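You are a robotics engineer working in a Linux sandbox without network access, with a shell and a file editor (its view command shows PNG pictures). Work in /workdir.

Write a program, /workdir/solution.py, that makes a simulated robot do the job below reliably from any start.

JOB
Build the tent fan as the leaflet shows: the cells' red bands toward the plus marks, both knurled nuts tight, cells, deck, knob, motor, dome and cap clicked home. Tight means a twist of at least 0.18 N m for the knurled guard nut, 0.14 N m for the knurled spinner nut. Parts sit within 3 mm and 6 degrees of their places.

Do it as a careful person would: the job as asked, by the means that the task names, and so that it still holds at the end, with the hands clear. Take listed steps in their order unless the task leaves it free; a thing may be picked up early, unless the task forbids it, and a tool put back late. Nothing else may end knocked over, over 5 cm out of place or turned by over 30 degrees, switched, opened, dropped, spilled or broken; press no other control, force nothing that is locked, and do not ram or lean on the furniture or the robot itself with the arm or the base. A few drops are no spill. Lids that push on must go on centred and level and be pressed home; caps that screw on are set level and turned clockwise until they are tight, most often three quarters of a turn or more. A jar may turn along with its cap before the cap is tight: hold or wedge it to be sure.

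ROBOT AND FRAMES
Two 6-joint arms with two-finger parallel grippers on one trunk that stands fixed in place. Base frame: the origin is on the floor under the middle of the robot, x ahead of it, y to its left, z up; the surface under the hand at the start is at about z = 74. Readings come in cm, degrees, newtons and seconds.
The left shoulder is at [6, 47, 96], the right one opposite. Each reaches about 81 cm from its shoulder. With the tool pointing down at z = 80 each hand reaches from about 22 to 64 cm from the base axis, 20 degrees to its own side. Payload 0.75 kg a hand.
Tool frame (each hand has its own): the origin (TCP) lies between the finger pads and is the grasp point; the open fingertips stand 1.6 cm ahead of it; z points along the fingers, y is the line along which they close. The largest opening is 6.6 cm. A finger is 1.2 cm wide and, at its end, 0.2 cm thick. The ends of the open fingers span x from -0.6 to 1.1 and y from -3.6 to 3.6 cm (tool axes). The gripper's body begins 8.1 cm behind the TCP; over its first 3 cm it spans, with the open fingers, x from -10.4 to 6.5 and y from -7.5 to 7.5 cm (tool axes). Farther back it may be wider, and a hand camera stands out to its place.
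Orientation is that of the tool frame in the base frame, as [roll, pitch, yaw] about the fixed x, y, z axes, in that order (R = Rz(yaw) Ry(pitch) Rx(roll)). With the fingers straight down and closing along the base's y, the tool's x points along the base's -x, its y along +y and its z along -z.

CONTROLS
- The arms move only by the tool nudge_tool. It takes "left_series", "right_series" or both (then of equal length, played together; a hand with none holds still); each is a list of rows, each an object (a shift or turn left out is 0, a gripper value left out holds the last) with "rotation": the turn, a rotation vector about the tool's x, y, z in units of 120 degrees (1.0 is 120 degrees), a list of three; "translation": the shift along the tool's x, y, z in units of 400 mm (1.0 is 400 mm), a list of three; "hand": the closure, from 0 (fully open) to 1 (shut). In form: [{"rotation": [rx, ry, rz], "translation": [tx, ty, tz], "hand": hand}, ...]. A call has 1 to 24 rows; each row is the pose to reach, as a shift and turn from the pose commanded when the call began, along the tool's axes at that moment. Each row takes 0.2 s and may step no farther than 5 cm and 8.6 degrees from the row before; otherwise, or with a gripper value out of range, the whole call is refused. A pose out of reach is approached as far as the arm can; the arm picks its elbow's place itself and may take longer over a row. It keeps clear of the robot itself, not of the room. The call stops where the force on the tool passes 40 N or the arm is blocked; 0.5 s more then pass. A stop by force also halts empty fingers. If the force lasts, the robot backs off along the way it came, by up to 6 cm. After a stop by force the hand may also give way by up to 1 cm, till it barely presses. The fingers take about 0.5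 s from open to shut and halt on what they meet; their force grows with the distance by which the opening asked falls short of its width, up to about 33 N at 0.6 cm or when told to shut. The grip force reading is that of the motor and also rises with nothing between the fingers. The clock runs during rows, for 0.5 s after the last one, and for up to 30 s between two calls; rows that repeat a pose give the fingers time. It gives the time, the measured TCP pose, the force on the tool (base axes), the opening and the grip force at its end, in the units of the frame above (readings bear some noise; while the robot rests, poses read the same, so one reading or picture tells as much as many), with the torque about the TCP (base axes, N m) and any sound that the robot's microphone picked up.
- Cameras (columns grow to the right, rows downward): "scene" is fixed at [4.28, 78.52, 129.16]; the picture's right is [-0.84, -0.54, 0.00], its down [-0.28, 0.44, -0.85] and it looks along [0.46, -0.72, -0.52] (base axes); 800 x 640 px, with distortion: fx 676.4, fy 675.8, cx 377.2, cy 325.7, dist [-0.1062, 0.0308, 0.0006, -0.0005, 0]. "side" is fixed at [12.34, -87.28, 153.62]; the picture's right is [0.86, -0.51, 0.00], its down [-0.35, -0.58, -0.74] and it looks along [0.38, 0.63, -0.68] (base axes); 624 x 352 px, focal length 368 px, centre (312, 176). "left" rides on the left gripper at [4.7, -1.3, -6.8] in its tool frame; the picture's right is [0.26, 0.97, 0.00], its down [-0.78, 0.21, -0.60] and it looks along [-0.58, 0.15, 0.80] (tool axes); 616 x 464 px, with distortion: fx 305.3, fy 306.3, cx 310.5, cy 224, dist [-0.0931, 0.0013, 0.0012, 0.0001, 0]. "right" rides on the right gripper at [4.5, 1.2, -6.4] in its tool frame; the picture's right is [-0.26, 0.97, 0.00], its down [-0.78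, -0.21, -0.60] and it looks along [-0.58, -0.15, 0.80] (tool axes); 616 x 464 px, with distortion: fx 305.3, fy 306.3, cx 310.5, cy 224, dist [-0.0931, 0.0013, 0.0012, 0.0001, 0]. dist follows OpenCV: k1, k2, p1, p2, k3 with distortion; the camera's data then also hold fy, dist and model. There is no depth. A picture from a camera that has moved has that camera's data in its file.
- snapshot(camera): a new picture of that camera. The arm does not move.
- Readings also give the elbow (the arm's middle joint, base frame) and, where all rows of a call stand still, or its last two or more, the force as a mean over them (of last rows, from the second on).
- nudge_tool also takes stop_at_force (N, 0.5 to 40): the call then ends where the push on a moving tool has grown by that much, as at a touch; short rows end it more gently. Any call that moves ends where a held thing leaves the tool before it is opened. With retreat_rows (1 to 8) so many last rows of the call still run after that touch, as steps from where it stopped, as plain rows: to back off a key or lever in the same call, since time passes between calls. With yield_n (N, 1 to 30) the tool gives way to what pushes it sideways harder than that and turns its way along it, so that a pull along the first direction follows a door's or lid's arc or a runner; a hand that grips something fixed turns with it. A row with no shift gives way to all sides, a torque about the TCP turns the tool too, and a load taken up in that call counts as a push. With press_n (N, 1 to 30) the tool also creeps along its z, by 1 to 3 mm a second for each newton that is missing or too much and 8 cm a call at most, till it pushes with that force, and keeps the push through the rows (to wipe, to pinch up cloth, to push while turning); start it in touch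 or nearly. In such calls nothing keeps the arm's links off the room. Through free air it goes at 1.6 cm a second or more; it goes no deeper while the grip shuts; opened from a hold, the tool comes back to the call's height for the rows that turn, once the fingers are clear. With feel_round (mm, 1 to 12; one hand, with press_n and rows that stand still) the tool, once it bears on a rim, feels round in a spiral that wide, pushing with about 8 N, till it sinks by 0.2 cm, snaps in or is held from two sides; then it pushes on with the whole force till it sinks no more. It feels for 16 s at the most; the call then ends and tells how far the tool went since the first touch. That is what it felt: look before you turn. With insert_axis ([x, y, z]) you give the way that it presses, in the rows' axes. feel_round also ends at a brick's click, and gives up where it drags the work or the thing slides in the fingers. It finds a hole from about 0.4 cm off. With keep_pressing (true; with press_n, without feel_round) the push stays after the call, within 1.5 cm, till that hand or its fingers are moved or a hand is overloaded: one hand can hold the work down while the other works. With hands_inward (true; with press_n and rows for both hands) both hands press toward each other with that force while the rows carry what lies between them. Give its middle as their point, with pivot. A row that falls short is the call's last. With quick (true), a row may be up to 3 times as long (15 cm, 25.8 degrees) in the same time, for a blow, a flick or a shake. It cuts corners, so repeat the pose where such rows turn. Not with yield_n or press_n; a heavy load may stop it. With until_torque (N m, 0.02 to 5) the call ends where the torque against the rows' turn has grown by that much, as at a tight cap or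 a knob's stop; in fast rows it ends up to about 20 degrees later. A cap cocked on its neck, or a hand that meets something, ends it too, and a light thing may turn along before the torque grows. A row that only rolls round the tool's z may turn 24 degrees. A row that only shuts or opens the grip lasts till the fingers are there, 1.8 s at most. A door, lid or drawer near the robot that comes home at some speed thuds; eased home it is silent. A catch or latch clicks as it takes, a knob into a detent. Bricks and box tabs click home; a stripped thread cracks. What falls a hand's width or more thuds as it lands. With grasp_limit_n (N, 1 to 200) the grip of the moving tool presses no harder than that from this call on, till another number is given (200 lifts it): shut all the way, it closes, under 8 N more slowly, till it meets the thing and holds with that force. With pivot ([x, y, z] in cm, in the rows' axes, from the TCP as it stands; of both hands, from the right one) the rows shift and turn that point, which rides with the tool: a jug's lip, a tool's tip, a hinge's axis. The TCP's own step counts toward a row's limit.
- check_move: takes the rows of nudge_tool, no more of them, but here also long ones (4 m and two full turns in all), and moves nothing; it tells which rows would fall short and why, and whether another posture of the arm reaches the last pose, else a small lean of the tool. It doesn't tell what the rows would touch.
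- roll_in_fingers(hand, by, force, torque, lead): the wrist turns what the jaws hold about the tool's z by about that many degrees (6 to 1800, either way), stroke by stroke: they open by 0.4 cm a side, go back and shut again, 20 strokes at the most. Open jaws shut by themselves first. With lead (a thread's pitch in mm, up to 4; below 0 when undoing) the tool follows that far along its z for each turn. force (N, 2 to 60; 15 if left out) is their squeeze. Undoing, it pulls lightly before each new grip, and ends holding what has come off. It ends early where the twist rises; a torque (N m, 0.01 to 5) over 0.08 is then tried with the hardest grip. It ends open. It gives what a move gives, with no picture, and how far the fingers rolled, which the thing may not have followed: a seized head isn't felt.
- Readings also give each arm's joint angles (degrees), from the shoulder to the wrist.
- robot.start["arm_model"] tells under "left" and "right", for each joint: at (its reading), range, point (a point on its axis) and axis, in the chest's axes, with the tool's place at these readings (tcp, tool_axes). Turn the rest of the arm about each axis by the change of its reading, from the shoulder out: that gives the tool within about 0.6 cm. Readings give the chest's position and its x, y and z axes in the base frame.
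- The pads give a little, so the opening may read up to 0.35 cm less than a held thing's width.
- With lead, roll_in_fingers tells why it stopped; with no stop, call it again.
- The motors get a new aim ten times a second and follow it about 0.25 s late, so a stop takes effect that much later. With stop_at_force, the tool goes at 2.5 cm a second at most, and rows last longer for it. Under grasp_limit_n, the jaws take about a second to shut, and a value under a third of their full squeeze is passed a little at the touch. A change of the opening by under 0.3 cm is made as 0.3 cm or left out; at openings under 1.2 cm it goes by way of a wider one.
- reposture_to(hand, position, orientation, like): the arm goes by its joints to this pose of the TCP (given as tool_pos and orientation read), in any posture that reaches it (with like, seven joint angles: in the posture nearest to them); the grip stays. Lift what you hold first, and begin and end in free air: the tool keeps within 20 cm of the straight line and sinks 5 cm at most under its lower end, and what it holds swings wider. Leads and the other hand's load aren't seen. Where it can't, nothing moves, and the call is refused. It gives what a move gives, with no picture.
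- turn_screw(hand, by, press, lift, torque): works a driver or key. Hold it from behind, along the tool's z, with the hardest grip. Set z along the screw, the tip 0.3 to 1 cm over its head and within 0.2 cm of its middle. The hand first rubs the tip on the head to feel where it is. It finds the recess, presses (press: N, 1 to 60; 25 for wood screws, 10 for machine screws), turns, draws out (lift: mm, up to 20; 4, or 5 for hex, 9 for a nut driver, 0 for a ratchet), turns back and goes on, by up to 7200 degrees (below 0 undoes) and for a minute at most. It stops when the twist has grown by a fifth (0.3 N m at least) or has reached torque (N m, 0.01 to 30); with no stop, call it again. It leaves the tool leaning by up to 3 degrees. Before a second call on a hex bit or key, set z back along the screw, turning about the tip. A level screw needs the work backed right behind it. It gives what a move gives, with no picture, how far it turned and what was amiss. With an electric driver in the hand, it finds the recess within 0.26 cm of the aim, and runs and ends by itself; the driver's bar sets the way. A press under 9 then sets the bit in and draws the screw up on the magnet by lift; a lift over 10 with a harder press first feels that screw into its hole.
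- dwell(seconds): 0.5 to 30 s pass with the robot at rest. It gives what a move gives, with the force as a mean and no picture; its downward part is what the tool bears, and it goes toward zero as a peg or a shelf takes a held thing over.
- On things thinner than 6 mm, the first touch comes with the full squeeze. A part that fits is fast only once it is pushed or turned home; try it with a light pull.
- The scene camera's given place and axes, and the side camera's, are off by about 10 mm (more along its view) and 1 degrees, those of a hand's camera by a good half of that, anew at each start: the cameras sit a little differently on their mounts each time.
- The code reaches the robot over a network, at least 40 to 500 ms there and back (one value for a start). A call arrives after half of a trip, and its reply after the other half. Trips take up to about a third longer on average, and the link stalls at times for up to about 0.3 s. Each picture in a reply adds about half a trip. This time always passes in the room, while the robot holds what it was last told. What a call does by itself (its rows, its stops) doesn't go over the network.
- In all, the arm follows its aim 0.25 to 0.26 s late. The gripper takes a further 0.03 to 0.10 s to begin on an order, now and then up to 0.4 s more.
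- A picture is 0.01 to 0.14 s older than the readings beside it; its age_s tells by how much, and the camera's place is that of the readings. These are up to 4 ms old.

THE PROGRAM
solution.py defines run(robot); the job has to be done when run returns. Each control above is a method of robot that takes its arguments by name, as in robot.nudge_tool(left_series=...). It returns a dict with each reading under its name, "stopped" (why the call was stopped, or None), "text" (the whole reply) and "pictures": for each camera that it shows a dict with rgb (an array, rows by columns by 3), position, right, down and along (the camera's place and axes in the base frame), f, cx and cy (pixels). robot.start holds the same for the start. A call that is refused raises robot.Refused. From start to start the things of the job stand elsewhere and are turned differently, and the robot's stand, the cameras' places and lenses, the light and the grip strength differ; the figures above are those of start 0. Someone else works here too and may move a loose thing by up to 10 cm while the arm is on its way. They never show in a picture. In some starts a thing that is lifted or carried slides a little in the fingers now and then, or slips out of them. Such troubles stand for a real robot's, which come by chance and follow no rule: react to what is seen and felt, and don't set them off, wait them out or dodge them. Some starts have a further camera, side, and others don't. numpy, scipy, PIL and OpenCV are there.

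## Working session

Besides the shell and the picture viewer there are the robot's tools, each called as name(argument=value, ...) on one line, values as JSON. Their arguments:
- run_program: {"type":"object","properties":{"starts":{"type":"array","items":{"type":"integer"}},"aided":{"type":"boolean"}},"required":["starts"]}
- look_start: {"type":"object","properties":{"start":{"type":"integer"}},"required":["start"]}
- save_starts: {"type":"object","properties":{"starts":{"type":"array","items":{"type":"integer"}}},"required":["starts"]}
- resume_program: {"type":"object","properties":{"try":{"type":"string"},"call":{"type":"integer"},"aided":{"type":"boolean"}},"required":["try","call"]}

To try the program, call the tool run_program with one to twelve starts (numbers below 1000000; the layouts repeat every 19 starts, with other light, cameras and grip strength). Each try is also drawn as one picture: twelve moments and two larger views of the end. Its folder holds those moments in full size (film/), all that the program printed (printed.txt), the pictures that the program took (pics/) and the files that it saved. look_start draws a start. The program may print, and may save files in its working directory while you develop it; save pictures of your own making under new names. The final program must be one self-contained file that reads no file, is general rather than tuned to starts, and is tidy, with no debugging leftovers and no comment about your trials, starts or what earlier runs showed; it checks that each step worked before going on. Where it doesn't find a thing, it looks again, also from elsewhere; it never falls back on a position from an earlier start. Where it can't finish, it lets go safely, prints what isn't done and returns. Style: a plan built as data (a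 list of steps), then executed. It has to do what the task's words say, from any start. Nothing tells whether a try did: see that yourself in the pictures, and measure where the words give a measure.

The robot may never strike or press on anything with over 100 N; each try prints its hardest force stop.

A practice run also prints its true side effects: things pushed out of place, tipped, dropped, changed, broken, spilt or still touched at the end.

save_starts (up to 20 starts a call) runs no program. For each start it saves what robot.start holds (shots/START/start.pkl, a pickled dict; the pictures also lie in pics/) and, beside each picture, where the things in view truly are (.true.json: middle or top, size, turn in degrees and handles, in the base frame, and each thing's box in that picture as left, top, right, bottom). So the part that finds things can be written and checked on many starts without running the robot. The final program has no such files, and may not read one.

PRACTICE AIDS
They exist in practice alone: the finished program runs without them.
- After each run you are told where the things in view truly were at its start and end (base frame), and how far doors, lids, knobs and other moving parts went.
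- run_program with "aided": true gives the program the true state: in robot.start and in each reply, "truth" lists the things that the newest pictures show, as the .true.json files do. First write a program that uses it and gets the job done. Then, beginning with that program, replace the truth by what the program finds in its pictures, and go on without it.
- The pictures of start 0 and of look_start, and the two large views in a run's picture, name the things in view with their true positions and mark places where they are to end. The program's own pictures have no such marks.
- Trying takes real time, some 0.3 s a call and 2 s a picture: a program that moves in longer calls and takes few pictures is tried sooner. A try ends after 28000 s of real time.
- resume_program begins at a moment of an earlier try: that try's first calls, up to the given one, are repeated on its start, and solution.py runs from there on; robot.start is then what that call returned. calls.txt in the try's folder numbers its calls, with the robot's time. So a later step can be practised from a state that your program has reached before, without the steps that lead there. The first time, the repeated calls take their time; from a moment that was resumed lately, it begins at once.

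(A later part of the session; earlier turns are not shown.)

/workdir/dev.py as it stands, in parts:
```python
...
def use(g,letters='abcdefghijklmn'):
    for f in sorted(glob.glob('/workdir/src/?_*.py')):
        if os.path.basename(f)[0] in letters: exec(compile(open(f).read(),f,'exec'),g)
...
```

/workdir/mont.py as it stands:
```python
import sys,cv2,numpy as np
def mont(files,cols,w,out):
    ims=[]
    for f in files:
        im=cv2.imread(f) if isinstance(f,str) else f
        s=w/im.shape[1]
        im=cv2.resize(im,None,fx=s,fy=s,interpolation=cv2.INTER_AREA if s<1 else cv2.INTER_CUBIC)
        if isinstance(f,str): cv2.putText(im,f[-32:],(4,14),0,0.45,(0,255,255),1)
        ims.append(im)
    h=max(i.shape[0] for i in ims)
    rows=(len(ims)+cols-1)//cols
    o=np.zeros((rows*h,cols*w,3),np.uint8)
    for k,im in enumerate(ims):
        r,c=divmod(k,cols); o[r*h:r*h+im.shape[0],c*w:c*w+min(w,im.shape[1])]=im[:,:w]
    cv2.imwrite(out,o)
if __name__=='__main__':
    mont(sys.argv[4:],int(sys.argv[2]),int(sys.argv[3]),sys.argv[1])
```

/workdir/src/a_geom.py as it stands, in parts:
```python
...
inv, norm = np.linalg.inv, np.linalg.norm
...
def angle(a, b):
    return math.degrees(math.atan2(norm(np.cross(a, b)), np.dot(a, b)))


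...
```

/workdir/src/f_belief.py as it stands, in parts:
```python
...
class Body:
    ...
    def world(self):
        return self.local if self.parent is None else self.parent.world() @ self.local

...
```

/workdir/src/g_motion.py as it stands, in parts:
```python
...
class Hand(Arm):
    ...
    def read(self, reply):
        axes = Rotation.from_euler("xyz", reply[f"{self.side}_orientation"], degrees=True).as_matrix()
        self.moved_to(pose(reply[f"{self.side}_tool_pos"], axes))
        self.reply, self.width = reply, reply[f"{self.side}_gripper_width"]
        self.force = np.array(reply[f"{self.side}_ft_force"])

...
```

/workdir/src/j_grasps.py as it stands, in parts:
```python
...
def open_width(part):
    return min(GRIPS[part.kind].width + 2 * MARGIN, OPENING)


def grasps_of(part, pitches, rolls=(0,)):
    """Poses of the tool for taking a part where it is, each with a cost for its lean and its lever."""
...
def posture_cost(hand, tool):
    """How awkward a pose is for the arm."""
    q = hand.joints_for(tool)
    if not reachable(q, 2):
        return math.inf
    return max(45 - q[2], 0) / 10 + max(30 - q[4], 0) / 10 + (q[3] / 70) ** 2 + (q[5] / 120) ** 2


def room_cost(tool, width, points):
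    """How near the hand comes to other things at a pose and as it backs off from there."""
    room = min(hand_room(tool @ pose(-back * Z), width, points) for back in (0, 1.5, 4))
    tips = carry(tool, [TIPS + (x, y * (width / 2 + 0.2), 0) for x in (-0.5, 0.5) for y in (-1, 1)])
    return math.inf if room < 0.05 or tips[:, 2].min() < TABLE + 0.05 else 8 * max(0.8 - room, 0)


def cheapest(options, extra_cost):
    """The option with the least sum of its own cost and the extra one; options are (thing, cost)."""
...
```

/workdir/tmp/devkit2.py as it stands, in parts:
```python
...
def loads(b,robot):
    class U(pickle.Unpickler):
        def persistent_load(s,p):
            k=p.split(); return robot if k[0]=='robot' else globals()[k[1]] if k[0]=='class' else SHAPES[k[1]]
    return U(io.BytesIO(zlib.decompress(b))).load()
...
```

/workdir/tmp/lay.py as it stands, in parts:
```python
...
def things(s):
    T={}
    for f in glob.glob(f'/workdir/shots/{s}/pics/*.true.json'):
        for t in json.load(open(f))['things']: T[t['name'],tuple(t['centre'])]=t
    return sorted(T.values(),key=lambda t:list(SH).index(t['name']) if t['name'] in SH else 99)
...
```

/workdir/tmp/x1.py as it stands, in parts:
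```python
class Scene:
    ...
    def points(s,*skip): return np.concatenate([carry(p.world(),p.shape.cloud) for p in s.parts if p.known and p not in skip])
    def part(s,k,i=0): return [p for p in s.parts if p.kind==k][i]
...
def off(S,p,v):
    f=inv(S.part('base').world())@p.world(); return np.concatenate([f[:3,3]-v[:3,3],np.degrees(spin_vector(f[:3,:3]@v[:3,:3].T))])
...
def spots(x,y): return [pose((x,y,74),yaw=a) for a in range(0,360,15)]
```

```bash
cd /workdir && cat src/g_motion.py src/h_sight.py src/i_room.py src/j_grasps.py
```

```text
# ---------------------------------------------------------------- moving a hand

OPENING = 6.6
# Degrees that each joint gives for a newton metre; the rolling joints bear no load in a push.
GIVE = np.array([0.0, 1 / 4.6, 1 / 3.95, 0.0, 1 / 2.0, 0.0])
DROOP = np.array([0.0, 0.35, 0.0, 0.0, 0.0, 0.0])


class Trouble(Exception):
    """Something did not go as planned."""


def reachable(q, spare=0.0):
    return ((q > JOINT_RANGE[:, 0] + 6 + spare) & (q < JOINT_RANGE[:, 1] - 6 - spare)).all() and q[4] > 15 + spare


def play(side, q):
    """How far friction lets each joint trail its command, either way (degrees)."""
    reach = norm((carry(forward(side, q), -11 * Z) - shoulder(side))[:2])
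    return np.array([0.09, 0.06 + 0.016 * reach, 0.42, 0.2, 0.24, 0.13])


def between(side, start, end, pace):
    """Joint angles from start (left out) to end, in steps that a row may take."""
    count = 1
    while True:
        path = [start + (end - start) * share for share in np.linspace(0, 1, count + 1)]
        tools = [forward(side, q) for q in path]
        longest = max(max(np.divide(gap(a, b), (pace, 1.8 * pace))) for a, b in zip(tools, tools[1:]))
        if longest <= 1:
            return path[1:]
        count = math.ceil(count * longest)


class Hand(Arm):
    """Moves one arm, taking up the play of its joints, and keeps the belief in step with its readings."""

    def __init__(self, robot, belief, side):
        super().__init__(belief, side)
        self.robot, self.closure, self.load, self.table_tone = robot, 0.0, None, None
        self.read(robot.start)
        self.lag = DROOP.copy()
        self.aim = self.q - self.lag
        self.mount = inv(forward(side, self.q)) @ Picture(robot.start["pictures"][side]).told
        self.camera.local = self.mount.copy()

    def read(self, reply):
        axes = Rotation.from_euler("xyz", reply[f"{self.side}_orientation"], degrees=True).as_matrix()
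        self.moved_to(pose(reply[f"{self.side}_tool_pos"], axes))
        self.reply, self.width = reply, reply[f"{self.side}_gripper_width"]
        self.force = np.array(reply[f"{self.side}_ft_force"])

    def call(self, control, **arguments):
        self.read(getattr(self.robot, control)(**arguments))
        return self.reply

    def command(self, aims, **options):
        """Plays these joint commands as rows, and tells why they were stopped, if they were."""
        for first in range(0, len(aims), 20):
            origin, chunk = inv(forward(self.side, self.aim)), aims[first:first + 20]
            steps = [pose_step(origin @ forward(self.side, aim)) for aim in chunk]
            rows = [dict(translation=(step[:3] / 40).tolist(), rotation=(np.degrees(step[3:]) / 120).tolist(),
                         hand=self.closure) for step in steps]
            self.call("nudge_tool", **{f"{self.side}_series": rows}, **options)
            self.aim = chunk[-1]
            if self.reply["stopped"]:
                self.aim, self.lag = self.q, DROOP.copy()
                return self.reply["stopped"]
        return None

    def aims_through(self, goals, pace):
        """Commands that make the readings pass through these joint angles."""
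        aims, q = [self.aim], self.q
        for goal in goals:
            lag = np.where(np.abs(goal - q) < 0.06, self.lag, DROOP - np.sign(goal - q) * play(self.side, goal))
            if np.abs(lag - self.lag).max() > 0.8:
                aims += between(self.side, aims[-1], q - lag, 4.5)
            aims += between(self.side, aims[-1], goal - lag, pace)
            q, self.lag = goal, lag
        return aims[1:]

    def follow(self, goals, pace=4.0):
        """Goes through these joint angles in free air."""
        stopped = self.command(self.aims_through(goals, pace))
        if stopped:
            raise Trouble(f"the {self.side} arm was stopped: {stopped}")
        self.aim = self.q - self.lag

    def line_to(self, tool):
        count = 1 + int(max(np.divide(gap(self.local, tool), (2.0, 6.0))))
        goals = [self.joints_for(blend(self.local, tool, (k + 1) / count)) for k in range(count)]
        if not all(reachable(q, -3) for q in goals):
            raise Trouble(f"the {self.side} arm cannot reach")
        return goals

    def go(self, tool, pace=2.0):
        self.follow(self.line_to(tool), pace)

    def push(self, tool, force=0.0):
        """Makes for a pose that may be blocked, and bears straight down there with so many newtons."""
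        goal = self.joints_for(tool)
        torque = -force * tool[2, :3] @ jacobian(self.side, goal)[:3] / math.radians(1) / 100
        aim = goal - self.lag + GIVE * torque
        return self.command(between(self.side, self.aim, aim, 0.4) + [aim])

    def open_to(self, width):
        self.closure = float(np.clip(1 - width / OPENING, 0, 1))
        self.command([self.aim] * 2)

    def shut(self, force):
        self.closure = 1.0
        self.command([self.aim] * 3, grasp_limit_n=force)

    def snapshot(self):
        picture = Picture(self.robot.snapshot(camera=self.side)["pictures"][self.side], self.table_tone)
        self.table_tone, self.fingers.shape = picture.table_tone, finger_shape(self.width)
        self.moved_to(picture.told @ inv(self.mount))
        return picture


# ---------------------------------------------------------------- following the parts in pictures

GOOD_FIT = 0.55
NUDGED = spread_of((0.3, 0.3, 0.01), (0.05, 0.05, 3.0))
SLID = spread_of(0.2, 3.0)


class Part(Body):
    """A part that lies on the table (no parent), is in a hand, or sits in the base."""

    def __init__(self, kind):
        super().__init__(np.eye(4), None, SHAPES[kind])
        self.kind, self.known, self.fitted = kind, False, False

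    def carrier(self):
        """The part that this one moves with."""
        return self.parent if self.fitted and self.parent else self


def evidence(fit, spread):
    """Log likelihood of a fit, for a body known within this spread."""
    mixing = np.eye(6) + fit.stiffness @ spread
    return 0.5 * (fit.pull @ spread @ np.linalg.solve(mixing, fit.pull) - np.linalg.slogdet(mixing)[1])


class View:
    """One picture of a hand's camera; the fingers and the known parts in it correct the belief."""

    def __init__(self, hand, parts):
        self.hand, self.belief, self.parts = hand, hand.belief, parts
        self.picture, self.fits = hand.snapshot(), {}
        self.track(hand.fingers)
        for part in sorted(parts, key=lambda part: (part is not hand.load, -part.shape.radius)):
            if part.known and self.in_field(part):
                self.track(part)

    def in_field(self, part):
        middle = carry(inv(self.hand.camera.world()) @ part.world(), part.shape.middle)
        return middle[2] > 3 and norm(middle) < 55 and angle(middle, Z) < 60 and self.picture.inside(
            self.picture.project(middle), -0.5 * part.shape.radius * self.picture.focal[0] / middle[2])

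    def others(self, body):
        back = inv(self.hand.camera.world())
        bodies = [self.hand.fingers] + [part for part in self.parts if part.known]
        return [(other.shape, back @ other.world()) for other in bodies if other is not body]

    def fit(self, body, frame, spread):
        return fit_edges(self.picture, self.others(body), body.shape, frame, spread, self.hand.camera.world()[2, :3])

    def track(self, body, leeway=1.0):
        """Fits a body; if the picture says that it has been moved, its old place is given up."""
        frame, slopes = self.belief.relative(body, self.hand.camera)
        still = moved = slopes @ self.belief.spread @ slopes.T + MODEL_NOISE
        if body is not self.hand.fingers:
            carrier = body.carrier()
            shift = self.belief.in_own_axes(carrier, leeway ** 2 * (SLID if carrier.parent else NUDGED))
            moved = still + slopes[:, carrier.slot] @ shift @ slopes[:, carrier.slot].T
        fit = self.fits[body] = self.fit(body, frame, moved)
        if fit.share > GOOD_FIT:
            if evidence(fit, moved) > evidence(fit, still) + 6:
                self.belief.spread[carrier.slot, carrier.slot] += shift
            self.belief.fuse(slopes, MODEL_NOISE, fit.stiffness, fit.pull)
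        return fit.share > GOOD_FIT

    def shows(self, part):
        return part in self.fits and self.fits[part].share > GOOD_FIT


# ---------------------------------------------------------------- room for the hand

TIPS = np.array([0.3, 0.0, 1.55])
FINGER = dict(z=(-8.1, -5.0, -3.7, 1.55), front=(2.0, 2.8, 1.95, 0.9), back=(-3.2, -2.35, -2.0, -0.25),
              inner=(1.0, 0.85, 0.55, 0.0), outer=(3.2, 2.6, 2.45, 0.2))
HAND_BOXES = np.array([[(-7.5, -7.5, -22.0), (6.0, 7.5, -8.1)], [(-10.4, -3.5, -16.0), (0.0, 3.5, -9.8)],
                       [(2.5, -3.8, -11.0), (6.6, 3.8, -5.8)]])
HAND_CORNERS = np.array([(x, y, z) for box in HAND_BOXES for x in box[:, 0] for y in box[:, 1] for z in box[:, 2]])


def box_distance(points, low, high):
    beyond = np.maximum(low - points, points - high)
    return norm(np.maximum(beyond, 0), axis=1) + np.minimum(beyond.max(1), 0)


def finger_distance(points, width):
    x, side, z = points[:, 0], np.abs(points[:, 1]) - width / 2, points[:, 2]
    front, back, inner, outer = (np.interp(z, FINGER["z"], FINGER[key]) for key in ("front", "back", "inner", "outer"))
    return np.maximum.reduce([x - front, back - x, 0.9 * (side - outer), inner - side, z - TIPS[2]])


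def hand_room(tool, width, points):
    """The least distance of the hand from these points and of its body from the table; the body's counts less."""
    local = carry(inv(tool), points)
    local = local[(np.abs(local + 8 * Z) < 18).all(1)]
    body = min([box_distance(local, *box).min(initial=9) for box in HAND_BOXES]
               + [carry(tool, HAND_CORNERS)[:, 2].min() - TABLE])
    return min(finger_distance(local, width).min(initial=9), body - 0.5)


def part_room(shape, frame, points):
    """The least distance of a part's bounding box, or cylinder if it is round, from these points."""
    local, low, high = carry(inv(frame), points), shape.points.min(0), shape.points.max(0)
    across = norm(shape.points[:, :2], axis=1).max()
    round_distance = np.maximum(norm(local[:, :2], axis=1) - across, np.maximum(low[2] - local[:, 2], local[:, 2] - high[2]))
    return np.maximum(box_distance(local, low, high), round_distance).min(initial=9)


def raised(hand, tool, height):
    """Joint angles for the tool so much higher, drawn in toward the shoulder as far as need be."""
    tool = shifted(tool, Z * height)
    inward = unit((shoulder(hand.side) - tool[:3, 3]) * (1, 1, 0))
    for distance in np.arange(0, 25, 0.5):
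        q = hand.joints_for(shifted(tool, inward * distance))
        if q[2] > JOINT_RANGE[2, 0] + 8:
            break
    return q


def travel(hand, goal, points, margin=1.5):
    """Goes to these joint angles, rising on the way no higher than is needed to pass over everything."""
    load = hand.load

    def room(q):
        tool = hand.tool_at(q)
        least = min(hand_room(tool, hand.width, points), carry(tool, TIPS)[2] - TABLE)
        if load:
            frame = tool @ load.local
            least = min(least, part_room(load.shape, frame, points), carry(frame, load.shape.points)[:, 2].min() - TABLE)
        return least

    needed, best = min(margin, room(hand.q) - 0.05, room(goal) - 0.05), None
    for height in (0, 2, 4, 7, 10, 14, 18, 23):
        level = min(hand.local[2, 3], hand.tool_at(goal)[2, 3]) + height
        stops = [raised(hand, tool, level - tool[2, 3]) for tool in (hand.local, hand.tool_at(goal))
                 if tool[2, 3] < level - 0.5] + [goal]
        path = [q for a, b in zip([hand.q] + stops, stops) for q in between(hand.side, a, b, 2.5)]
        if all(reachable(q, -3) for q in stops):
            level_part = [q for q in path if hand.tool_at(q)[2, 3] > level - 1.0]
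            short = max(needed - min(map(room, path)), (margin if height else 0) - min(map(room, level_part), default=0))
            if best is None or short < best[0] - 0.1:
                best = short, stops
            if short <= 0:
                break
    if best is None or best[0] > margin:
        raise Trouble(f"the {hand.side} arm finds no free way")
    hand.follow(best[1], 3.0 if load else 4.5)


# ---------------------------------------------------------------- choosing grasps

# width and force: between the fingers; height: of the fingertips on the upright part; middle: where on
# its axis a lying part is taken; places: x, y and the yaw at which the fingers close along y.
Grip = namedtuple("Grip", "width force height middle places")
ACROSS = [(0, 0, yaw) for yaw in range(0, 180, 15)]
WALLS = [(*carry(turn(Z, yaw), (along, -6.345, 0))[:2], yaw) for yaw in (0, 90, 270) for along in (-4.4, -2.2, 0, 2.2, 4.4)]
RIM = [(*carry(turn(Z, yaw), (0, -7.4, 0))[:2], yaw) for yaw in range(0, 360, 15)]
GRIPS = dict(
    base=Grip(0.31, 200, 1.6, None, WALLS), cell=Grip(1.8, 25, 0.0, 0.0, ACROSS),
    board=Grip(1.34, 25, 0.3, None, [(-1.02, 0, 0)]), deck=Grip(4.8, 200, 0.95, None, ACROSS),
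    knob=Grip(2.2, 25, 0.25, 0.7, ACROSS), motor=Grip(3.3, 200, 1.4, 2.1, ACROSS),
    sleeve=Grip(5.74, 15, 1.2, 1.4, ACROSS), bowl=Grip(0.31, 200, 2.3, None, RIM),
    nut=Grip(4.14, 25, 0.2, 0.6, ACROSS), propeller=Grip(3.0, 25, 1.45, None, ACROSS),
    spinner=Grip(2.56, 25, 0.2, 0.7, ACROSS), dome=Grip(4.8, 200, 3.35, None, ACROSS),
    cap=Grip(4.2, 25, 0.72, 0.95, ACROSS))
MARGIN = 0.55


def lying(frame):
    return abs(frame[2, 2]) < 0.5


def open_width(part):
    return min(GRIPS[part.kind].width + 2 * MARGIN, OPENING)


def grasps_of(part, pitches, rolls=(0,)):
    """Poses of the tool for taking a part where it is, each with a cost for its lean and its lever."""
    grip, frame = GRIPS[part.kind], part.world()
    if lying(frame):
        middle = carry(frame, Z * grip.middle)
        holds = [(pose(middle, DOWN, yaw_of(frame[:3, 2]) + flip) @ turn(X, roll) @ pose(0.45 * Z), abs(roll) / 5)
                 for flip in (0, 180) for roll in rolls]
    else:
        holds = [(frame @ pose((x, y, grip.height), DOWN, yaw + flip), math.hypot(x, y) / 1.5)
                 for x, y, yaw in grip.places for flip in (0, 180)]
    return [(hold @ pose(-0.55 * abs(math.sin(math.radians(pitch))) * Z) @ turn(Y, pitch) @ pose(-TIPS),
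             cost + abs(pitch) / 10) for hold, cost in holds for pitch in pitches]


def posture_cost(hand, tool):
    """How awkward a pose is for the arm."""
    q = hand.joints_for(tool)
    if not reachable(q, 2):
        return math.inf
    return max(45 - q[2], 0) / 10 + max(30 - q[4], 0) / 10 + (q[3] / 70) ** 2 + (q[5] / 120) ** 2


def room_cost(tool, width, points):
    """How near the hand comes to other things at a pose and as it backs off from there."""
    room = min(hand_room(tool @ pose(-back * Z), width, points) for back in (0, 1.5, 4))
    tips = carry(tool, [TIPS + (x, y * (width / 2 + 0.2), 0) for x in (-0.5, 0.5) for y in (-1, 1)])
    return math.inf if room < 0.05 or tips[:, 2].min() < TABLE + 0.05 else 8 * max(0.8 - room, 0)


def cheapest(options, extra_cost):
    """The option with the least sum of its own cost and the extra one; options are (thing, cost)."""
    best = None, math.inf
    for thing, cost in sorted(options, key=lambda option: option[1]):
        if cost >= best[1]:
            break
        cost += extra_cost(thing)
        if cost < best[1]:
            best = thing, cost
    return best
```

```bash
cd /workdir && cat tmp/x1.py tmp/x1b.py; echo ------; cat build.py dev.py tmp/devkit.py tmp/devkit2.py; cat py; cat tmp/lay.py
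```

```text
class Scene:
    def __init__(s,robot):
        s.belief=Belief(); s.hands={h:Hand(robot,s.belief,h) for h in SIDE}; s.parts=[]
        for t in THINGS:
            n=NAMES[t['name']]; p=s.belief.add(Part(n),np.zeros((6,6))); s.belief.reset(p,truepose(n,t),None,spread_of((0.1,0.1,0.02),(0.05,0.05,1))); p.known=True; s.parts.append(p)
    def look(s,h):
        v=View(h,s.parts); overlay(v,h.robot.n); s.seen=str(h.robot.n)+" "+' '.join(f"{getattr(b,'kind','fin')[:3]}{f.share:.2f}" for b,f in v.fits.items() if f.count and (b is h.load or b is h.fingers or b.fitted or b.kind=='base' or f.share<0.6)); return v
    def points(s,*skip): return np.concatenate([carry(p.world(),p.shape.cloud) for p in s.parts if p.known and p not in skip])
    def part(s,k,i=0): return [p for p in s.parts if p.kind==k][i]
def viewq(hand,target,dist):
    best=None; M=hand.mount; line=M[:3,:3]@unit((0,-0.2,1)); az=yaw_of(target-shoulder(hand.side))
    for out in (-15,0,15,25,35):
        for side in (-24,-12,0,12,24):
            for roll in range(-165,166,15):
                R=about_z(az)@about_y(-out)@spin(X*math.radians(side))@about_z(roll)@DOWN
                q=hand.joints_for(pose(target-R@(line*dist+M[:3,3]),R))
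                if not reachable(q,5): continue
                c=max(angle(R@line,-Z),8)+0.05*np.abs(q-hand.q).sum()
                if best is None or c<best[0]: best=(c,q)
    return best[1]
def report(hand,goal,tag):
    print('  ',tag,'err',(hand.local[:3,3]-goal[:3,3]),'q',hand.q-hand.joints_for(goal),'F',hand.force,'w',hand.width)
def home(S,h): travel(h,inverse(h.side,pose((30,-47*SIDE[h.side],98),DOWN)),S.points())
def pick(S,h,p,tool):
    g=inv(p.world())@tool; h.open_to(open_width(p))
    travel(h,h.joints_for(tool@pose(-6*Z)),S.points())
    for back,see in ((2.5,1),(1,1),(0.3,0),(0,0)):
        if see: S.look(h)
        goal=p.world()@g@pose(-back*Z); h.go(goal)
    S.look(h); h.shut(GRIPS[p.kind].force); print('  width',h.width)
    S.belief.attach(p,h); S.belief.loosen(p,SLID); h.load=p; S.look(h)
    h.go(shifted(h.local,3*Z)); S.look(h); print('  inhand',deg6(pose_step(g@p.local)),S.seen)
    return g
def put(S,h,p,frame):
    travel(h,h.joints_for(shifted(frame,3*Z)@inv(p.local)),S.points(p))
    for up,see in ((1.2,1),(0.4,1),(0.0,0),(-0.1,0)):
        if see: S.look(h)
        goal=shifted(frame,up*Z)@inv(p.local); h.go(goal)
    S.look(h); h.open_to(open_width(p)); S.belief.attach(p,None); S.belief.loosen(p,SLID); h.load=None
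    h.go(h.local@pose(-5*Z)); S.look(h); print('placed',deg6(pose_step(inv(frame)@p.local)))
def best_grasp(S,h,p,pitches,rolls=(0,)):
    pts=S.points(p)
    tool,c=cheapest([(t,c+posture_cost(h,t)) for t,c in grasps_of(p,pitches,rolls)],lambda t:room_cost(t,open_width(p),pts))
    print('grasp',p.kind,round(c,1),None if tool is None else h.joints_for(tool)); return tool
def extra(h): return [l for l in h.reply['text'].split('\n') if not l.startswith(('left_','right_','chest','t:','left joints','right joints','stops so'))]
def seat_variant(S,h,p,seat,yaws,inhand):
    b=S.part('base'); pts=S.points(p); opts=[]
    for y in yaws:
        t=b.world()@seat@turn(Z,y)@inv(inhand); opts.append((seat@turn(Z,y),angle(t[:3,2],-Z)/3+posture_cost(h,t)))
    v,c=cheapest(opts,lambda v:room_cost(b.world()@v@inv(inhand),GRIPS[p.kind].width+0.4,pts))
    return v,c
def off(S,p,v):
    f=inv(S.part('base').world())@p.world(); return np.concatenate([f[:3,3]-v[:3,3],np.degrees(spin_vector(f[:3,:3]@v[:3,:3].T))])
def bring(S,h,p,v,ups):
    b=S.part('base'); G=lambda up: shifted(b.world()@v,up*Z)@inv(p.local)
    travel(h,h.joints_for(G(ups[0][0])),S.points(p))
    for up,see in ups[1:]:
        if see: S.look(h); print('    seen off',off(S,p,v),S.seen)
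        h.go(G(up)); print('   at',up,'off',off(S,p,v),'F',h.force)
    return G
def sink(S,h,p,v,G,ups,forces):
    for up in ups:
        h.push(G(up)); print('   sink',up,'off',off(S,p,v),'F',h.force,extra(h))
    for f in forces:
        h.push(G(off(S,p,v)[2]-0.1),f); print('   push',f,'off',off(S,p,v),'F',h.force,extra(h))
        if extra(h): break
def leave(S,h,p,v,w=None):
    h.push(h.local); S.look(h); print('  before release',off(S,p,v))
    h.open_to(w or GRIPS[p.kind].width+0.5); S.belief.attach(p,S.part('base')); S.belief.loosen(p,SLID); h.load=None; p.fitted=True
    h.go(h.local@pose(-4*Z)); S.look(h); h.go(h.local@pose(-3*Z)); S.look(h); print('  left at',off(S,p,v),S.seen)
def move(S,h,p,frames,pitches=range(-40,41,10)):
    pts=S.points(p); W=open_width(p); pick_={}
    def extra_(t):
        c=room_cost(t,W,pts)
        if c==math.inf: return c
        g=inv(p.world())@t; f,c2=cheapest([(f,posture_cost(h,f@g)) for f in frames],lambda f:room_cost(f@g,W,pts)); pick_[id(t)]=f; return c+c2
    t,c=cheapest([(t,c+posture_cost(h,t)) for t,c in grasps_of(p,pitches)],extra_); print('move',p.kind,c,h.joints_for(t))
    pick(S,h,p,t); put(S,h,p,pick_[id(t)])
def spots(x,y): return [pose((x,y,74),yaw=a) for a in range(0,360,15)]
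def run(robot):
    robot=Counted(robot,N0); S=loads(base64.b64decode(STATE),robot); L,R=S.hands['left'],S.hands['right']
    p=S.part('motor')
    travel(L,viewq(L,p.world()[:3,3],20),S.points()); S.belief.loosen(p,spread_of(0.3,8)); S.look(L);  print(p.world(),S.seen); S.belief.loosen(p,spread_of(0.1,2)); S.look(L);  print(p.world(),S.seen)
    move(S,L,p,spots(38,18)+spots(30,26)+spots(44,22),(-55,-50,-45,45,50,55)); checkpoint(robot,S,'stood')
    t=best_grasp(S,L,p,[0]); pick(S,L,p,t)
    v,c=seat_variant(S,L,p,pose((0,0,3.35)),range(0,360,90),p.local); print(c)
    G=bring(S,L,p,v,[(4,0),(2.7,1),(1.9,1),(1.3,1)]); checkpoint(robot,S,'motor')
    sink(S,L,p,v,G,[1.0,0.8,0.6,0.4,0.2],[8,15,20,25,30])
    leave(S,L,p,v); checkpoint(robot,S,'motorin')
------
# usage: build.py letters experiment.py [layout or statefile]
import sys,base64
sys.path[:0]=['/workdir','/workdir/tmp']
from dev import *
from lay import things
s=source(sys.argv[1])+open('tmp/devkit.py').read()+open('tmp/devkit2.py').read()
s+='STATE=None; N0=0\n'
for a in sys.argv[3:]:
    if a.endswith('.bin'): s+=f"STATE={base64.b64encode(open(a,'rb').read())!r}; N0={int(os.path.basename(a).split('_')[1])}\n"
    else: s+=f"THINGS={things(int(a))!r}\n"
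open('solution.py','w').write(s+open(sys.argv[2]).read())
import sys, os, pickle, glob, json, time
import numpy as np, cv2
sys.path.insert(0,'/workdir')
from mont import mont
np.set_printoptions(precision=2, suppress=True, linewidth=170)
def source(letters='abcdefghijklmn'):
    return ''.join(open(f).read() for f in sorted(glob.glob('/workdir/src/?_*.py')) if os.path.basename(f)[0] in letters)
def use(g,letters='abcdefghijklmn'):
    for f in sorted(glob.glob('/workdir/src/?_*.py')):
        if os.path.basename(f)[0] in letters: exec(compile(open(f).read(),f,'exec'),g)
def loadpic(f):
    if f.endswith('.pkl'):
        r=pickle.load(open(f,'rb')); return list(r['pictures'].values())[0]
    d=json.load(open(f[:-4]+'.json')); d['rgb']=cv2.imread(f)[:,:,::-1].copy(); return d
def draw(pic,outs,scale=2,box=None,gamma=0.75):
    im=cv2.resize((255*(pic.rgb[:,:,::-1]/255)**gamma).astype(np.uint8),None,fx=scale,fy=scale,interpolation=cv2.INTER_CUBIC)
    allp=[]
    for o,fr in outs:
        if not o.count: continue
        px=pic.project(o.points@fr[:3,:3].T+fr[:3,3]); r,w,_=o.pull(fr,0.8); allp.append(px)
        for p,ww in zip(px,w):
            c=(0,255,0) if ww>0.5 else (0,0,255)
            cv2.circle(im,tuple(((p+0.5)*scale*16-8).astype(int)),14,c,-1,cv2.LINE_AA,4)
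    if box and allp:
        P=np.concatenate(allp); c=(P.min(0)+P.max(0))/2*scale; h=int(((P.max(0)-P.min(0)).max()/2+box)*scale)
        im=cv2.getRectSubPix(im,(2*h,2*h),tuple(np.round(c)))
    return im


# ---- dev only
import pickle, time
np.set_printoptions(precision=2, suppress=True, linewidth=170)
NAMES={'tent fan base':'base','red-banded cell':'cell','speed board':'board','motor deck':'deck','fan motor':'motor','speed knob':'knob','lamp sleeve':'sleeve','rear guard bowl':'bowl','knurled guard nut':'nut','propeller':'propeller','knurled spinner nut':'spinner','domed guard':'dome','hub cap':'cap'}
def truepose(n,t):
    c=t['centre']
    if n=='cell': return pose(c,yaw=t['yaw'])@turn(X,-90)
    if n=='motor': return pose((c[0],c[1],75.65),yaw=t['yaw'])@turn(Y,90)@pose((0,0,-4.15))
    return pose((c[0],c[1],74),yaw=t['yaw'])
def deg6(s): return s*[1,1,1,57.3,57.3,57.3]
import io, base64, zlib
class Counted:
    def __init__(s,robot,n=0): s.robot=robot; s.start=robot.start; s.Refused=robot.Refused; s.n=n; s.truth=None
    def __getattr__(s,name):
        f=getattr(s.robot,name)
        def g(**k):
            s.n+=1; r=f(**k)
            if r.get('truth'): s.truth=r['truth']
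            s.last=r
            return r
        return g
class _P(pickle.Pickler):
    def persistent_id(s,o):
        if isinstance(o,Counted): return 'robot'
        if isinstance(o,type) and globals().get(o.__name__) is o: return 'class '+o.__name__
        if isinstance(o,Shape):
            for k,v in SHAPES.items():
                if v is o: return 'shape '+k
def dumps(o):
    f=io.BytesIO(); _P(f,4).dump(o); return zlib.compress(f.getvalue())
def loads(b,robot):
    class U(pickle.Unpickler):
        def persistent_load(s,p):
            k=p.split(); return robot if k[0]=='robot' else globals()[k[1]] if k[0]=='class' else SHAPES[k[1]]
    return U(io.BytesIO(zlib.decompress(b))).load()
def checkpoint(robot,o,tag):
    open(f'state_{robot.n:04d}_{tag}.bin','wb').write(dumps(o)); print('== checkpoint',robot.n,tag)
def overlay(v,n):
    pic=v.picture; im=cv2.resize((255*(pic.rgb[:,:,::-1]/255)**0.7).astype(np.uint8),None,fx=2,fy=2,interpolation=cv2.INTER_CUBIC); cam=v.hand.camera.world()
    for b,f in v.fits.items():
        fr=inv(cam)@b.world(); o=Outline(pic,[(b.shape,fr),*v.others(b)],0,cam[2,:3],3,spacing=4)
        if not o.count: continue
        for p,w in zip(o.pixels,o.pull(fr,1.0)[1]):
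            cv2.circle(im,tuple(((p+0.5)*32-8).astype(int)),16,(0,255,0) if w>0.5 else (0,0,255),-1,cv2.LINE_AA,4)
    cv2.putText(im,str(n),(5,25),0,0.9,(0,255,255),2); cv2.imwrite(f'ov_{n:04d}.jpg',im,[cv2.IMWRITE_JPEG_QUALITY,88])
#!/bin/bash
OMP_NUM_THREADS=1 OPENBLAS_NUM_THREADS=1 PYTHONPATH=$PYTHONPATH:/workdir:/workdir/tmp exec python3 "$@"
from dev import *
import math
SH={'tent fan base':'base','red-banded cell':'cell','speed board':'board','motor deck':'deck','fan motor':'motor','speed knob':'knob','lamp sleeve':'sleeve','rear guard bowl':'bowl','knurled guard nut':'nut','propeller':'prop','knurled spinner nut':'spin','domed guard':'dome','hub cap':'cap'}
def things(s):
    T={}
    for f in glob.glob(f'/workdir/shots/{s}/pics/*.true.json'):
        for t in json.load(open(f))['things']: T[t['name'],tuple(t['centre'])]=t
    return sorted(T.values(),key=lambda t:list(SH).index(t['name']) if t['name'] in SH else 99)
if __name__=='__main__':
  ims=[]
  for s in range(19):
    im=np.full((420,220,3),255,np.uint8); P=lambda x,y:(int((x-10)*3),int((70-y)*3))
    for y in (47,-47):
        for r,c in ((60,(0,160,0)),(70,(0,0,200))): cv2.circle(im,P(6,y),r*3,c,1)
    row=[]
    for t in things(s):
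        x,y,z=t['centre']; n=SH.get(t['name'],t['name']); dl,dr=math.hypot(x-6,y-47),math.hypot(x-6,y+47)
        if min(dl,dr)>58: row.append(f"{n}:{min(dl,dr):.0f}{'L' if dl<dr else 'R'}")
        sz=t['size'] if n!='motor' else (8.3,3.3)
        if n in('base','cell','board','deck','motor'): cv2.polylines(im,[cv2.boxPoints((P(x,y),(sz[0]*3,sz[1]*3),-t['yaw'])).astype(int)],True,(0,0,0))
        else: cv2.circle(im,P(x,y),int(sz[0]*1.5),(0,0,0))
        cv2.putText(im,n[:3] if n!='cell' else '',(P(x,y)[0]-9,P(x,y)[1]+3),0,0.33,(200,0,0))
    cv2.putText(im,str(s),(2,14),0,0.5,(0,0,0)); ims.append(im)
    print(s,len(things(s)),' '.join(row))
  mont(ims,7,260,'tmp/m.png')
```

View /workdir/start0/pics/000_scene.png

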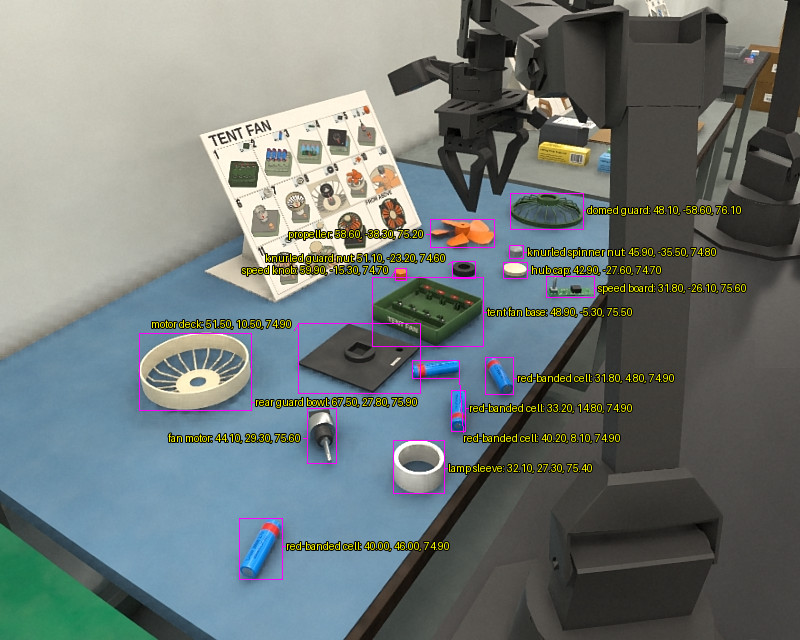

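```bash
cd /workdir && ./py tmp/lay.py; ./py -c "
from lay import *
for t in things(12): print(t)
"; ls runs | tail -5; ls runs/015_start12 | head -50
```

```text
0 16 base:60R deck:58L knob:63R bowl:64L
1 16 cell:72R cell:58L deck:65L bowl:60L
2 16 base:66R cell:69L deck:58L
3 16 base:65L
4 16 base:70L deck:62L prop:62R dome:66R
5 16 base:62R cell:65L
6 16 base:62R
7 16 deck:62L knob:68R nut:64R
8 16 base:63L deck:61L spin:66R
9 16 base:67R motor:70L
10 16 base:67R cell:60L cell:69L board:62R bowl:65L
11 16 base:63L
12 16 deck:60L knob:64L nut:65R cap:61R
13 16 base:63R cell:65L bowl:59L dome:59R
14 16 base:59L
15 16 cell:67L
16 16 base:63L spin:67R dome:59R
17 16 deck:65L bowl:58L dome:59R
18 16 cell:66L deck:65L knob:65R dome:62R
{'name': 'tent fan base', 'centre': [41.9, -2.1, 75.5], 'size': [13.0, 13.0, 3.0], 'yaw': -8.0, 'tilt': 0, 'foot_top_z': [74.0, 77.0], 'box': [70, 26, 209, 174]}
{'name': 'red-banded cell', 'centre': [27.5, 32.3, 74.9], 'size': [1.8, 6.5, 1.8], 'yaw': -159.0, 'tilt': 0, 'foot_top_z': [74.0, 75.8], 'box': [430, 47, 494, 75]}
{'name': 'red-banded cell', 'centre': [30.6, 9.3, 74.9], 'size': [1.8, 6.5, 1.8], 'yaw': -69.0, 'tilt': 0, 'foot_top_z': [74.0, 75.8], 'box': [232, -9, 266, 63]}
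{'name': 'red-banded cell', 'centre': [41.1, 24.6, 74.9], 'size': [1.8, 6.5, 1.8], 'yaw': -31.0, 'tilt': 0, 'foot_top_z': [74.0, 75.8], 'box': [335, 129, 377, 173]}
{'name': 'red-banded cell', 'centre': [38.9, 10.3, 74.9], 'size': [1.8, 6.5, 1.8], 'yaw': 61.0, 'tilt': 0, 'foot_top_z': [74.0, 75.8], 'box': [226, 81, 271, 132]}
{'name': 'speed board', 'centre': [27.6, 18.7, 75.6], 'size': [8.0, 2.6, 3.2], 'yaw': 25.0, 'tilt': 0, 'foot_top_z': [74.0, 77.2], 'box': [327, -25, 360, 63]}
{'name': 'motor deck', 'centre': [55.8, 14.0, 74.9], 'size': [13.0, 13.0, 1.8], 'yaw': 1.0, 'tilt': 0, 'foot_top_z': [74.0, 75.8], 'box': [212, 176, 309, 260]}
{'name': 'fan motor', 'centre': [53.6, 27.2, 75.6], 'size': [3.3, 3.3, 8.3], 'yaw': -31.0, 'tilt': 90, 'foot_top_z': [74.0, 77.3], 'box': [325, 206, 372, 247]}
{'name': 'speed knob', 'centre': [52.3, 2.4, 74.7], 'size': [2.2, 2.2, 1.4], 'yaw': 171.0, 'tilt': 0, 'foot_top_z': [74.0, 75.4]}
{'name': 'lamp sleeve', 'centre': [31.7, 44.8, 75.4], 'size': [5.8, 5.7, 2.9], 'yaw': -116.0, 'tilt': 0, 'foot_top_z': [74.0, 76.9], 'box': [500, 99, 559, 155]}
{'name': 'rear guard bowl', 'centre': [63.4, 43.5, 75.9], 'size': [15.1, 15.1, 3.8], 'yaw': 95.0, 'tilt': 0, 'foot_top_z': [74.0, 77.8], 'box': [371, 267, 396, 321]}
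{'name': 'knurled guard nut', 'centre': [56.5, -6.5, 74.6], 'size': [4.2, 4.2, 1.2], 'yaw': 51.0, 'tilt': 0, 'foot_top_z': [74.0, 75.2]}
{'name': 'propeller', 'centre': [44.6, -26.0, 75.2], 'size': [13.1, 12.8, 2.4], 'yaw': 155.0, 'tilt': 0, 'foot_top_z': [74.0, 76.4], 'box': [-51, 35, 29, 152]}
{'name': 'knurled spinner nut', 'centre': [32.5, -28.1, 74.8], 'size': [2.6, 2.5, 1.6], 'yaw': -92.0, 'tilt': 0, 'foot_top_z': [74.0, 75.6]}
{'name': 'domed guard', 'centre': [45.6, -47.0, 76.1], 'size': [15.8, 15.8, 4.2], 'yaw': 147.0, 'tilt': 0, 'foot_top_z': [74.0, 78.2]}
{'name': 'hub cap', 'centre': [60.3, -18.8, 74.7], 'size': [4.2, 4.2, 1.4], 'yaw': -172.0, 'tilt': 0, 'foot_top_z': [74.0, 75.4], 'box': [29, 193, 54, 207]}
014_start12
015_start12
016_start12
017_start12
018_start12
calls.txt
film
film.png
pics
printed.txt
solution.py
state_0246_deck.bin
state_0259_deckin.bin
state_0303_knob.bin
state_0317_knobin.bin
```

View /workdir/tmp/m.png

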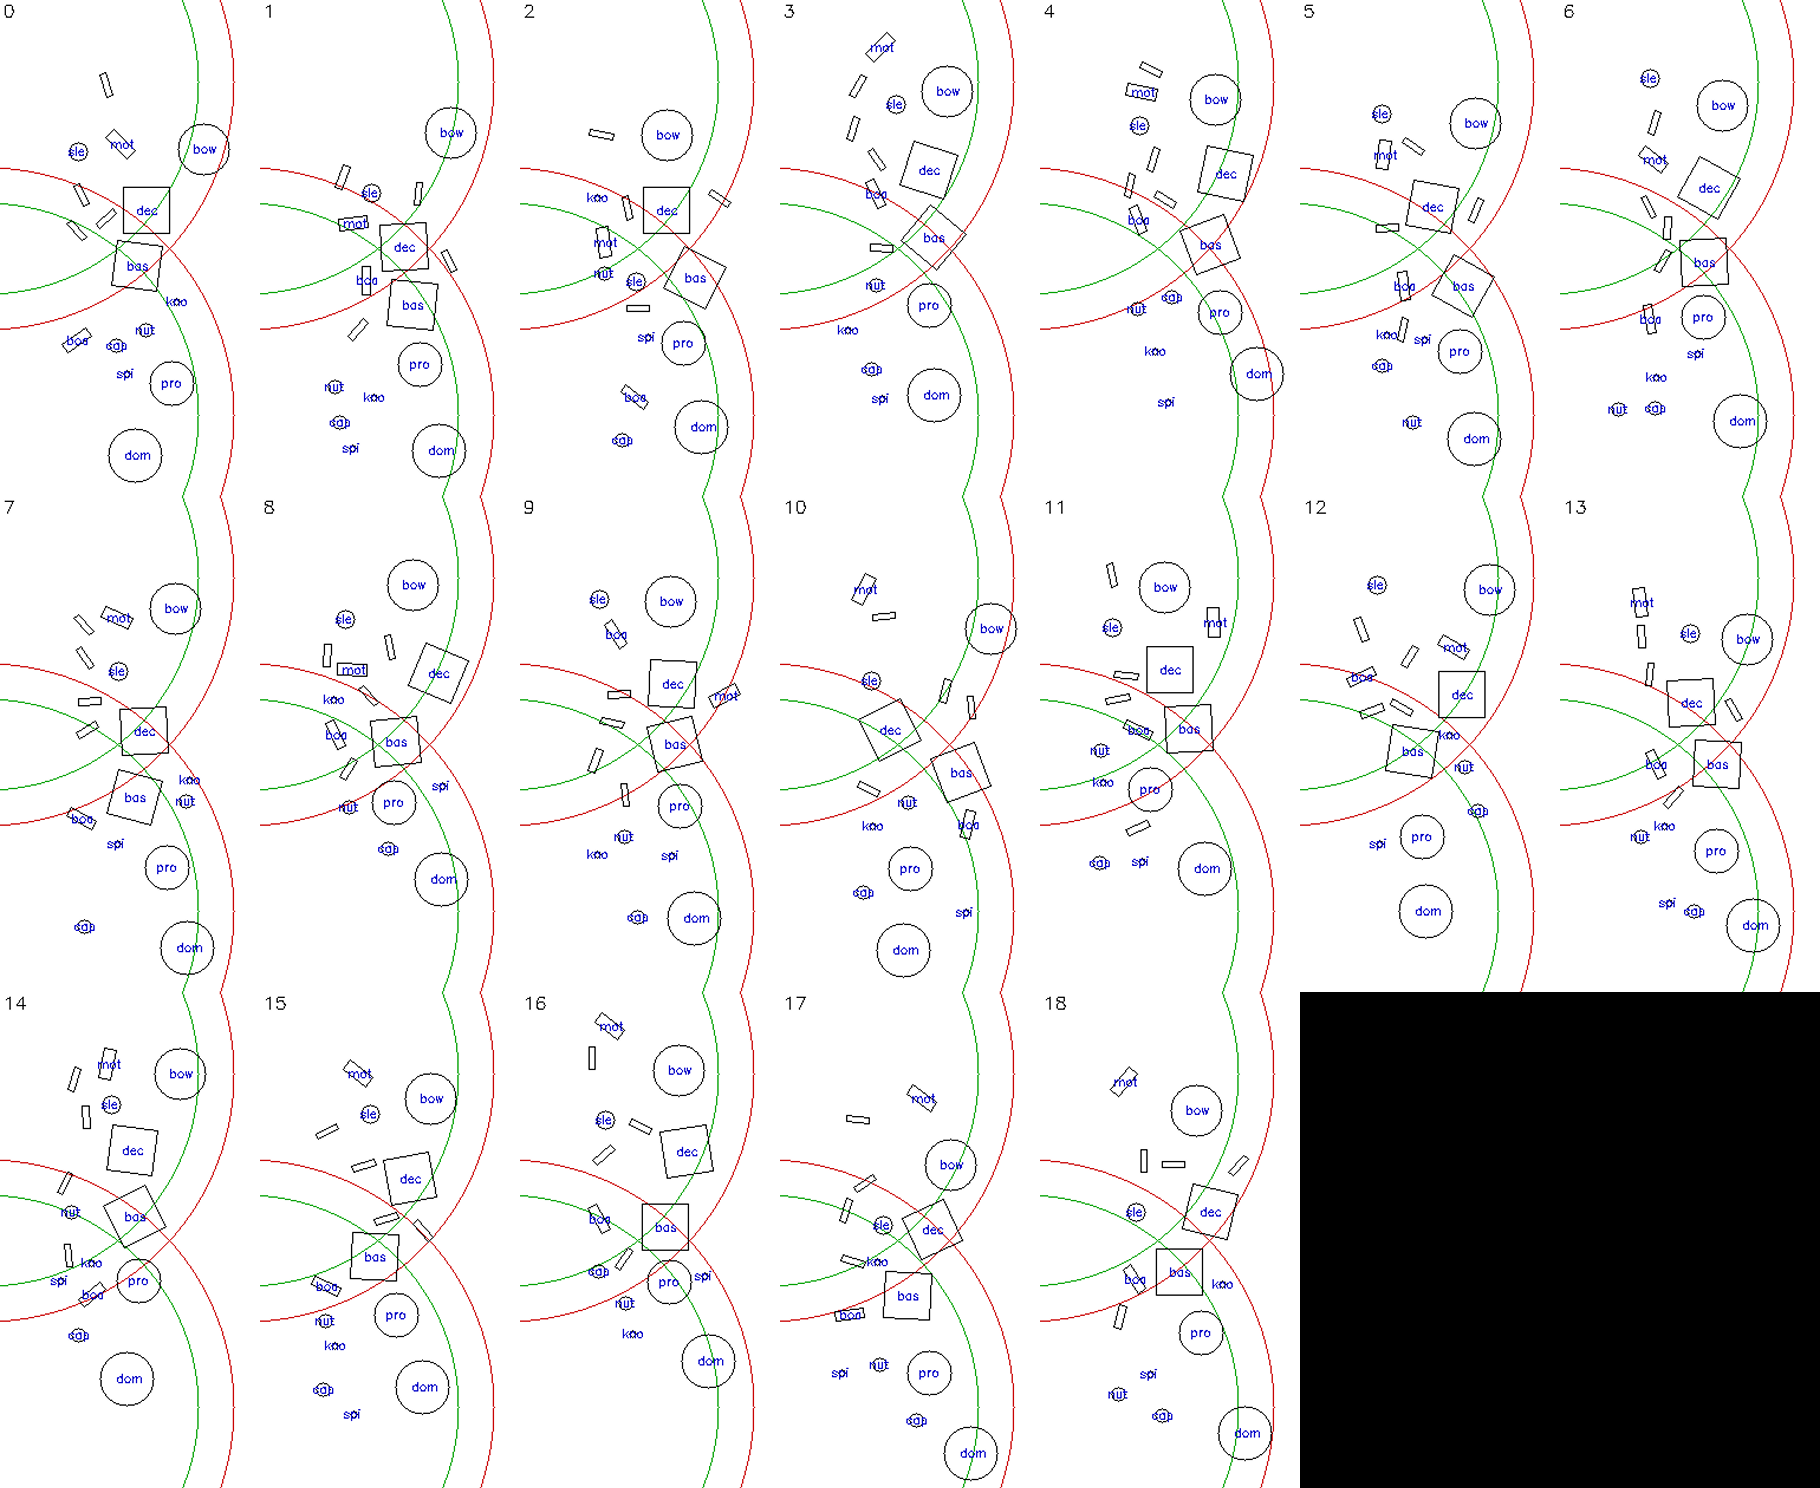

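```bash
cd /workdir && cat > tmp/off.py <<'EOF'
from dev import *
use(globals()); exec(open('/workdir/tmp/devkit.py').read()); exec(open('/workdir/tmp/devkit2.py').read()); exec(open('/workdir/tmp/x1.py').read())
def state(f): return loads(open(f,'rb').read(),None)
EOF
cat > tmp/t.py <<'EOF'
exec(open('/workdir/tmp/off.py').read())
for f in ('runs/015_start12/state_0317_knobin.bin',glob.glob('runs/017_start12/state_0342*')[0]):
    S=state(f); h=S.hands['left']; p=S.part('motor'); print(p.world()); pts=S.points(p); W=open_width(p)
    t0=time.time()
    for pitch in range(-55,56,5):
      for roll in (-30,-15,0,15,30):
        for t,c in grasps_of(p,[pitch],[roll]):
            a,b=posture_cost(h,t),room_cost(t,W,pts)
            g=inv(p.world())@t
            if a+b<1e9 and g[2,2]<-0.3:
                fr,c2=cheapest([(fr,posture_cost(h,fr@g)) for fr in spots(38,18)+spots(30,26)],lambda fr:room_cost(fr@g,W,pts))
                print(pitch,roll,round(a,1),round(b,1),round(angle(g[:3,2],-Z)),round(c2,1))
    print(time.time()-t0)
EOF
./py tmp/t.py
```

```text
[[-0.    0.51  0.86 50.13]
 [ 0.    0.86 -0.51 29.26]
 [-1.   -0.   -0.   75.51]
 [ 0.    0.    0.    1.  ]]
-20 -15 1.9 0 70 inf
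20 -15 0.0 0 70 inf
20 0 0.0 0 70 inf
1.1990571022033691
[[ 0.01 -0.84 -0.55 39.15]
 [ 0.01 -0.55  0.84 16.44]
 [-1.   -0.01  0.   75.52]
 [ 0.    0.    0.    1.  ]]
-45 0 6.4 0 45 0.0
-45 15 4.1 0.8 45 0.0
-40 0 6.6 0 50 0.4
-40 15 3.4 0 50 0.5
-35 15 2.8 0 55 inf
-30 15 2.0 0 60 inf
-25 15 1.2 0 65 inf
-20 0 1.5 0 70 inf
-20 15 0.7 0 70 inf
20 -15 1.4 0 70 inf
25 -15 1.7 0 65 inf
30 -15 2.1 0 60 inf
35 -15 2.4 0 55 2.6
40 -15 2.6 0 50 1.6
40 0 4.9 0 50 1.6
45 -15 3.1 4.1 45 1.6
45 0 4.5 0 45 1.6
50 0 4.7 5.6 40 1.5
1.3514997959136963
```

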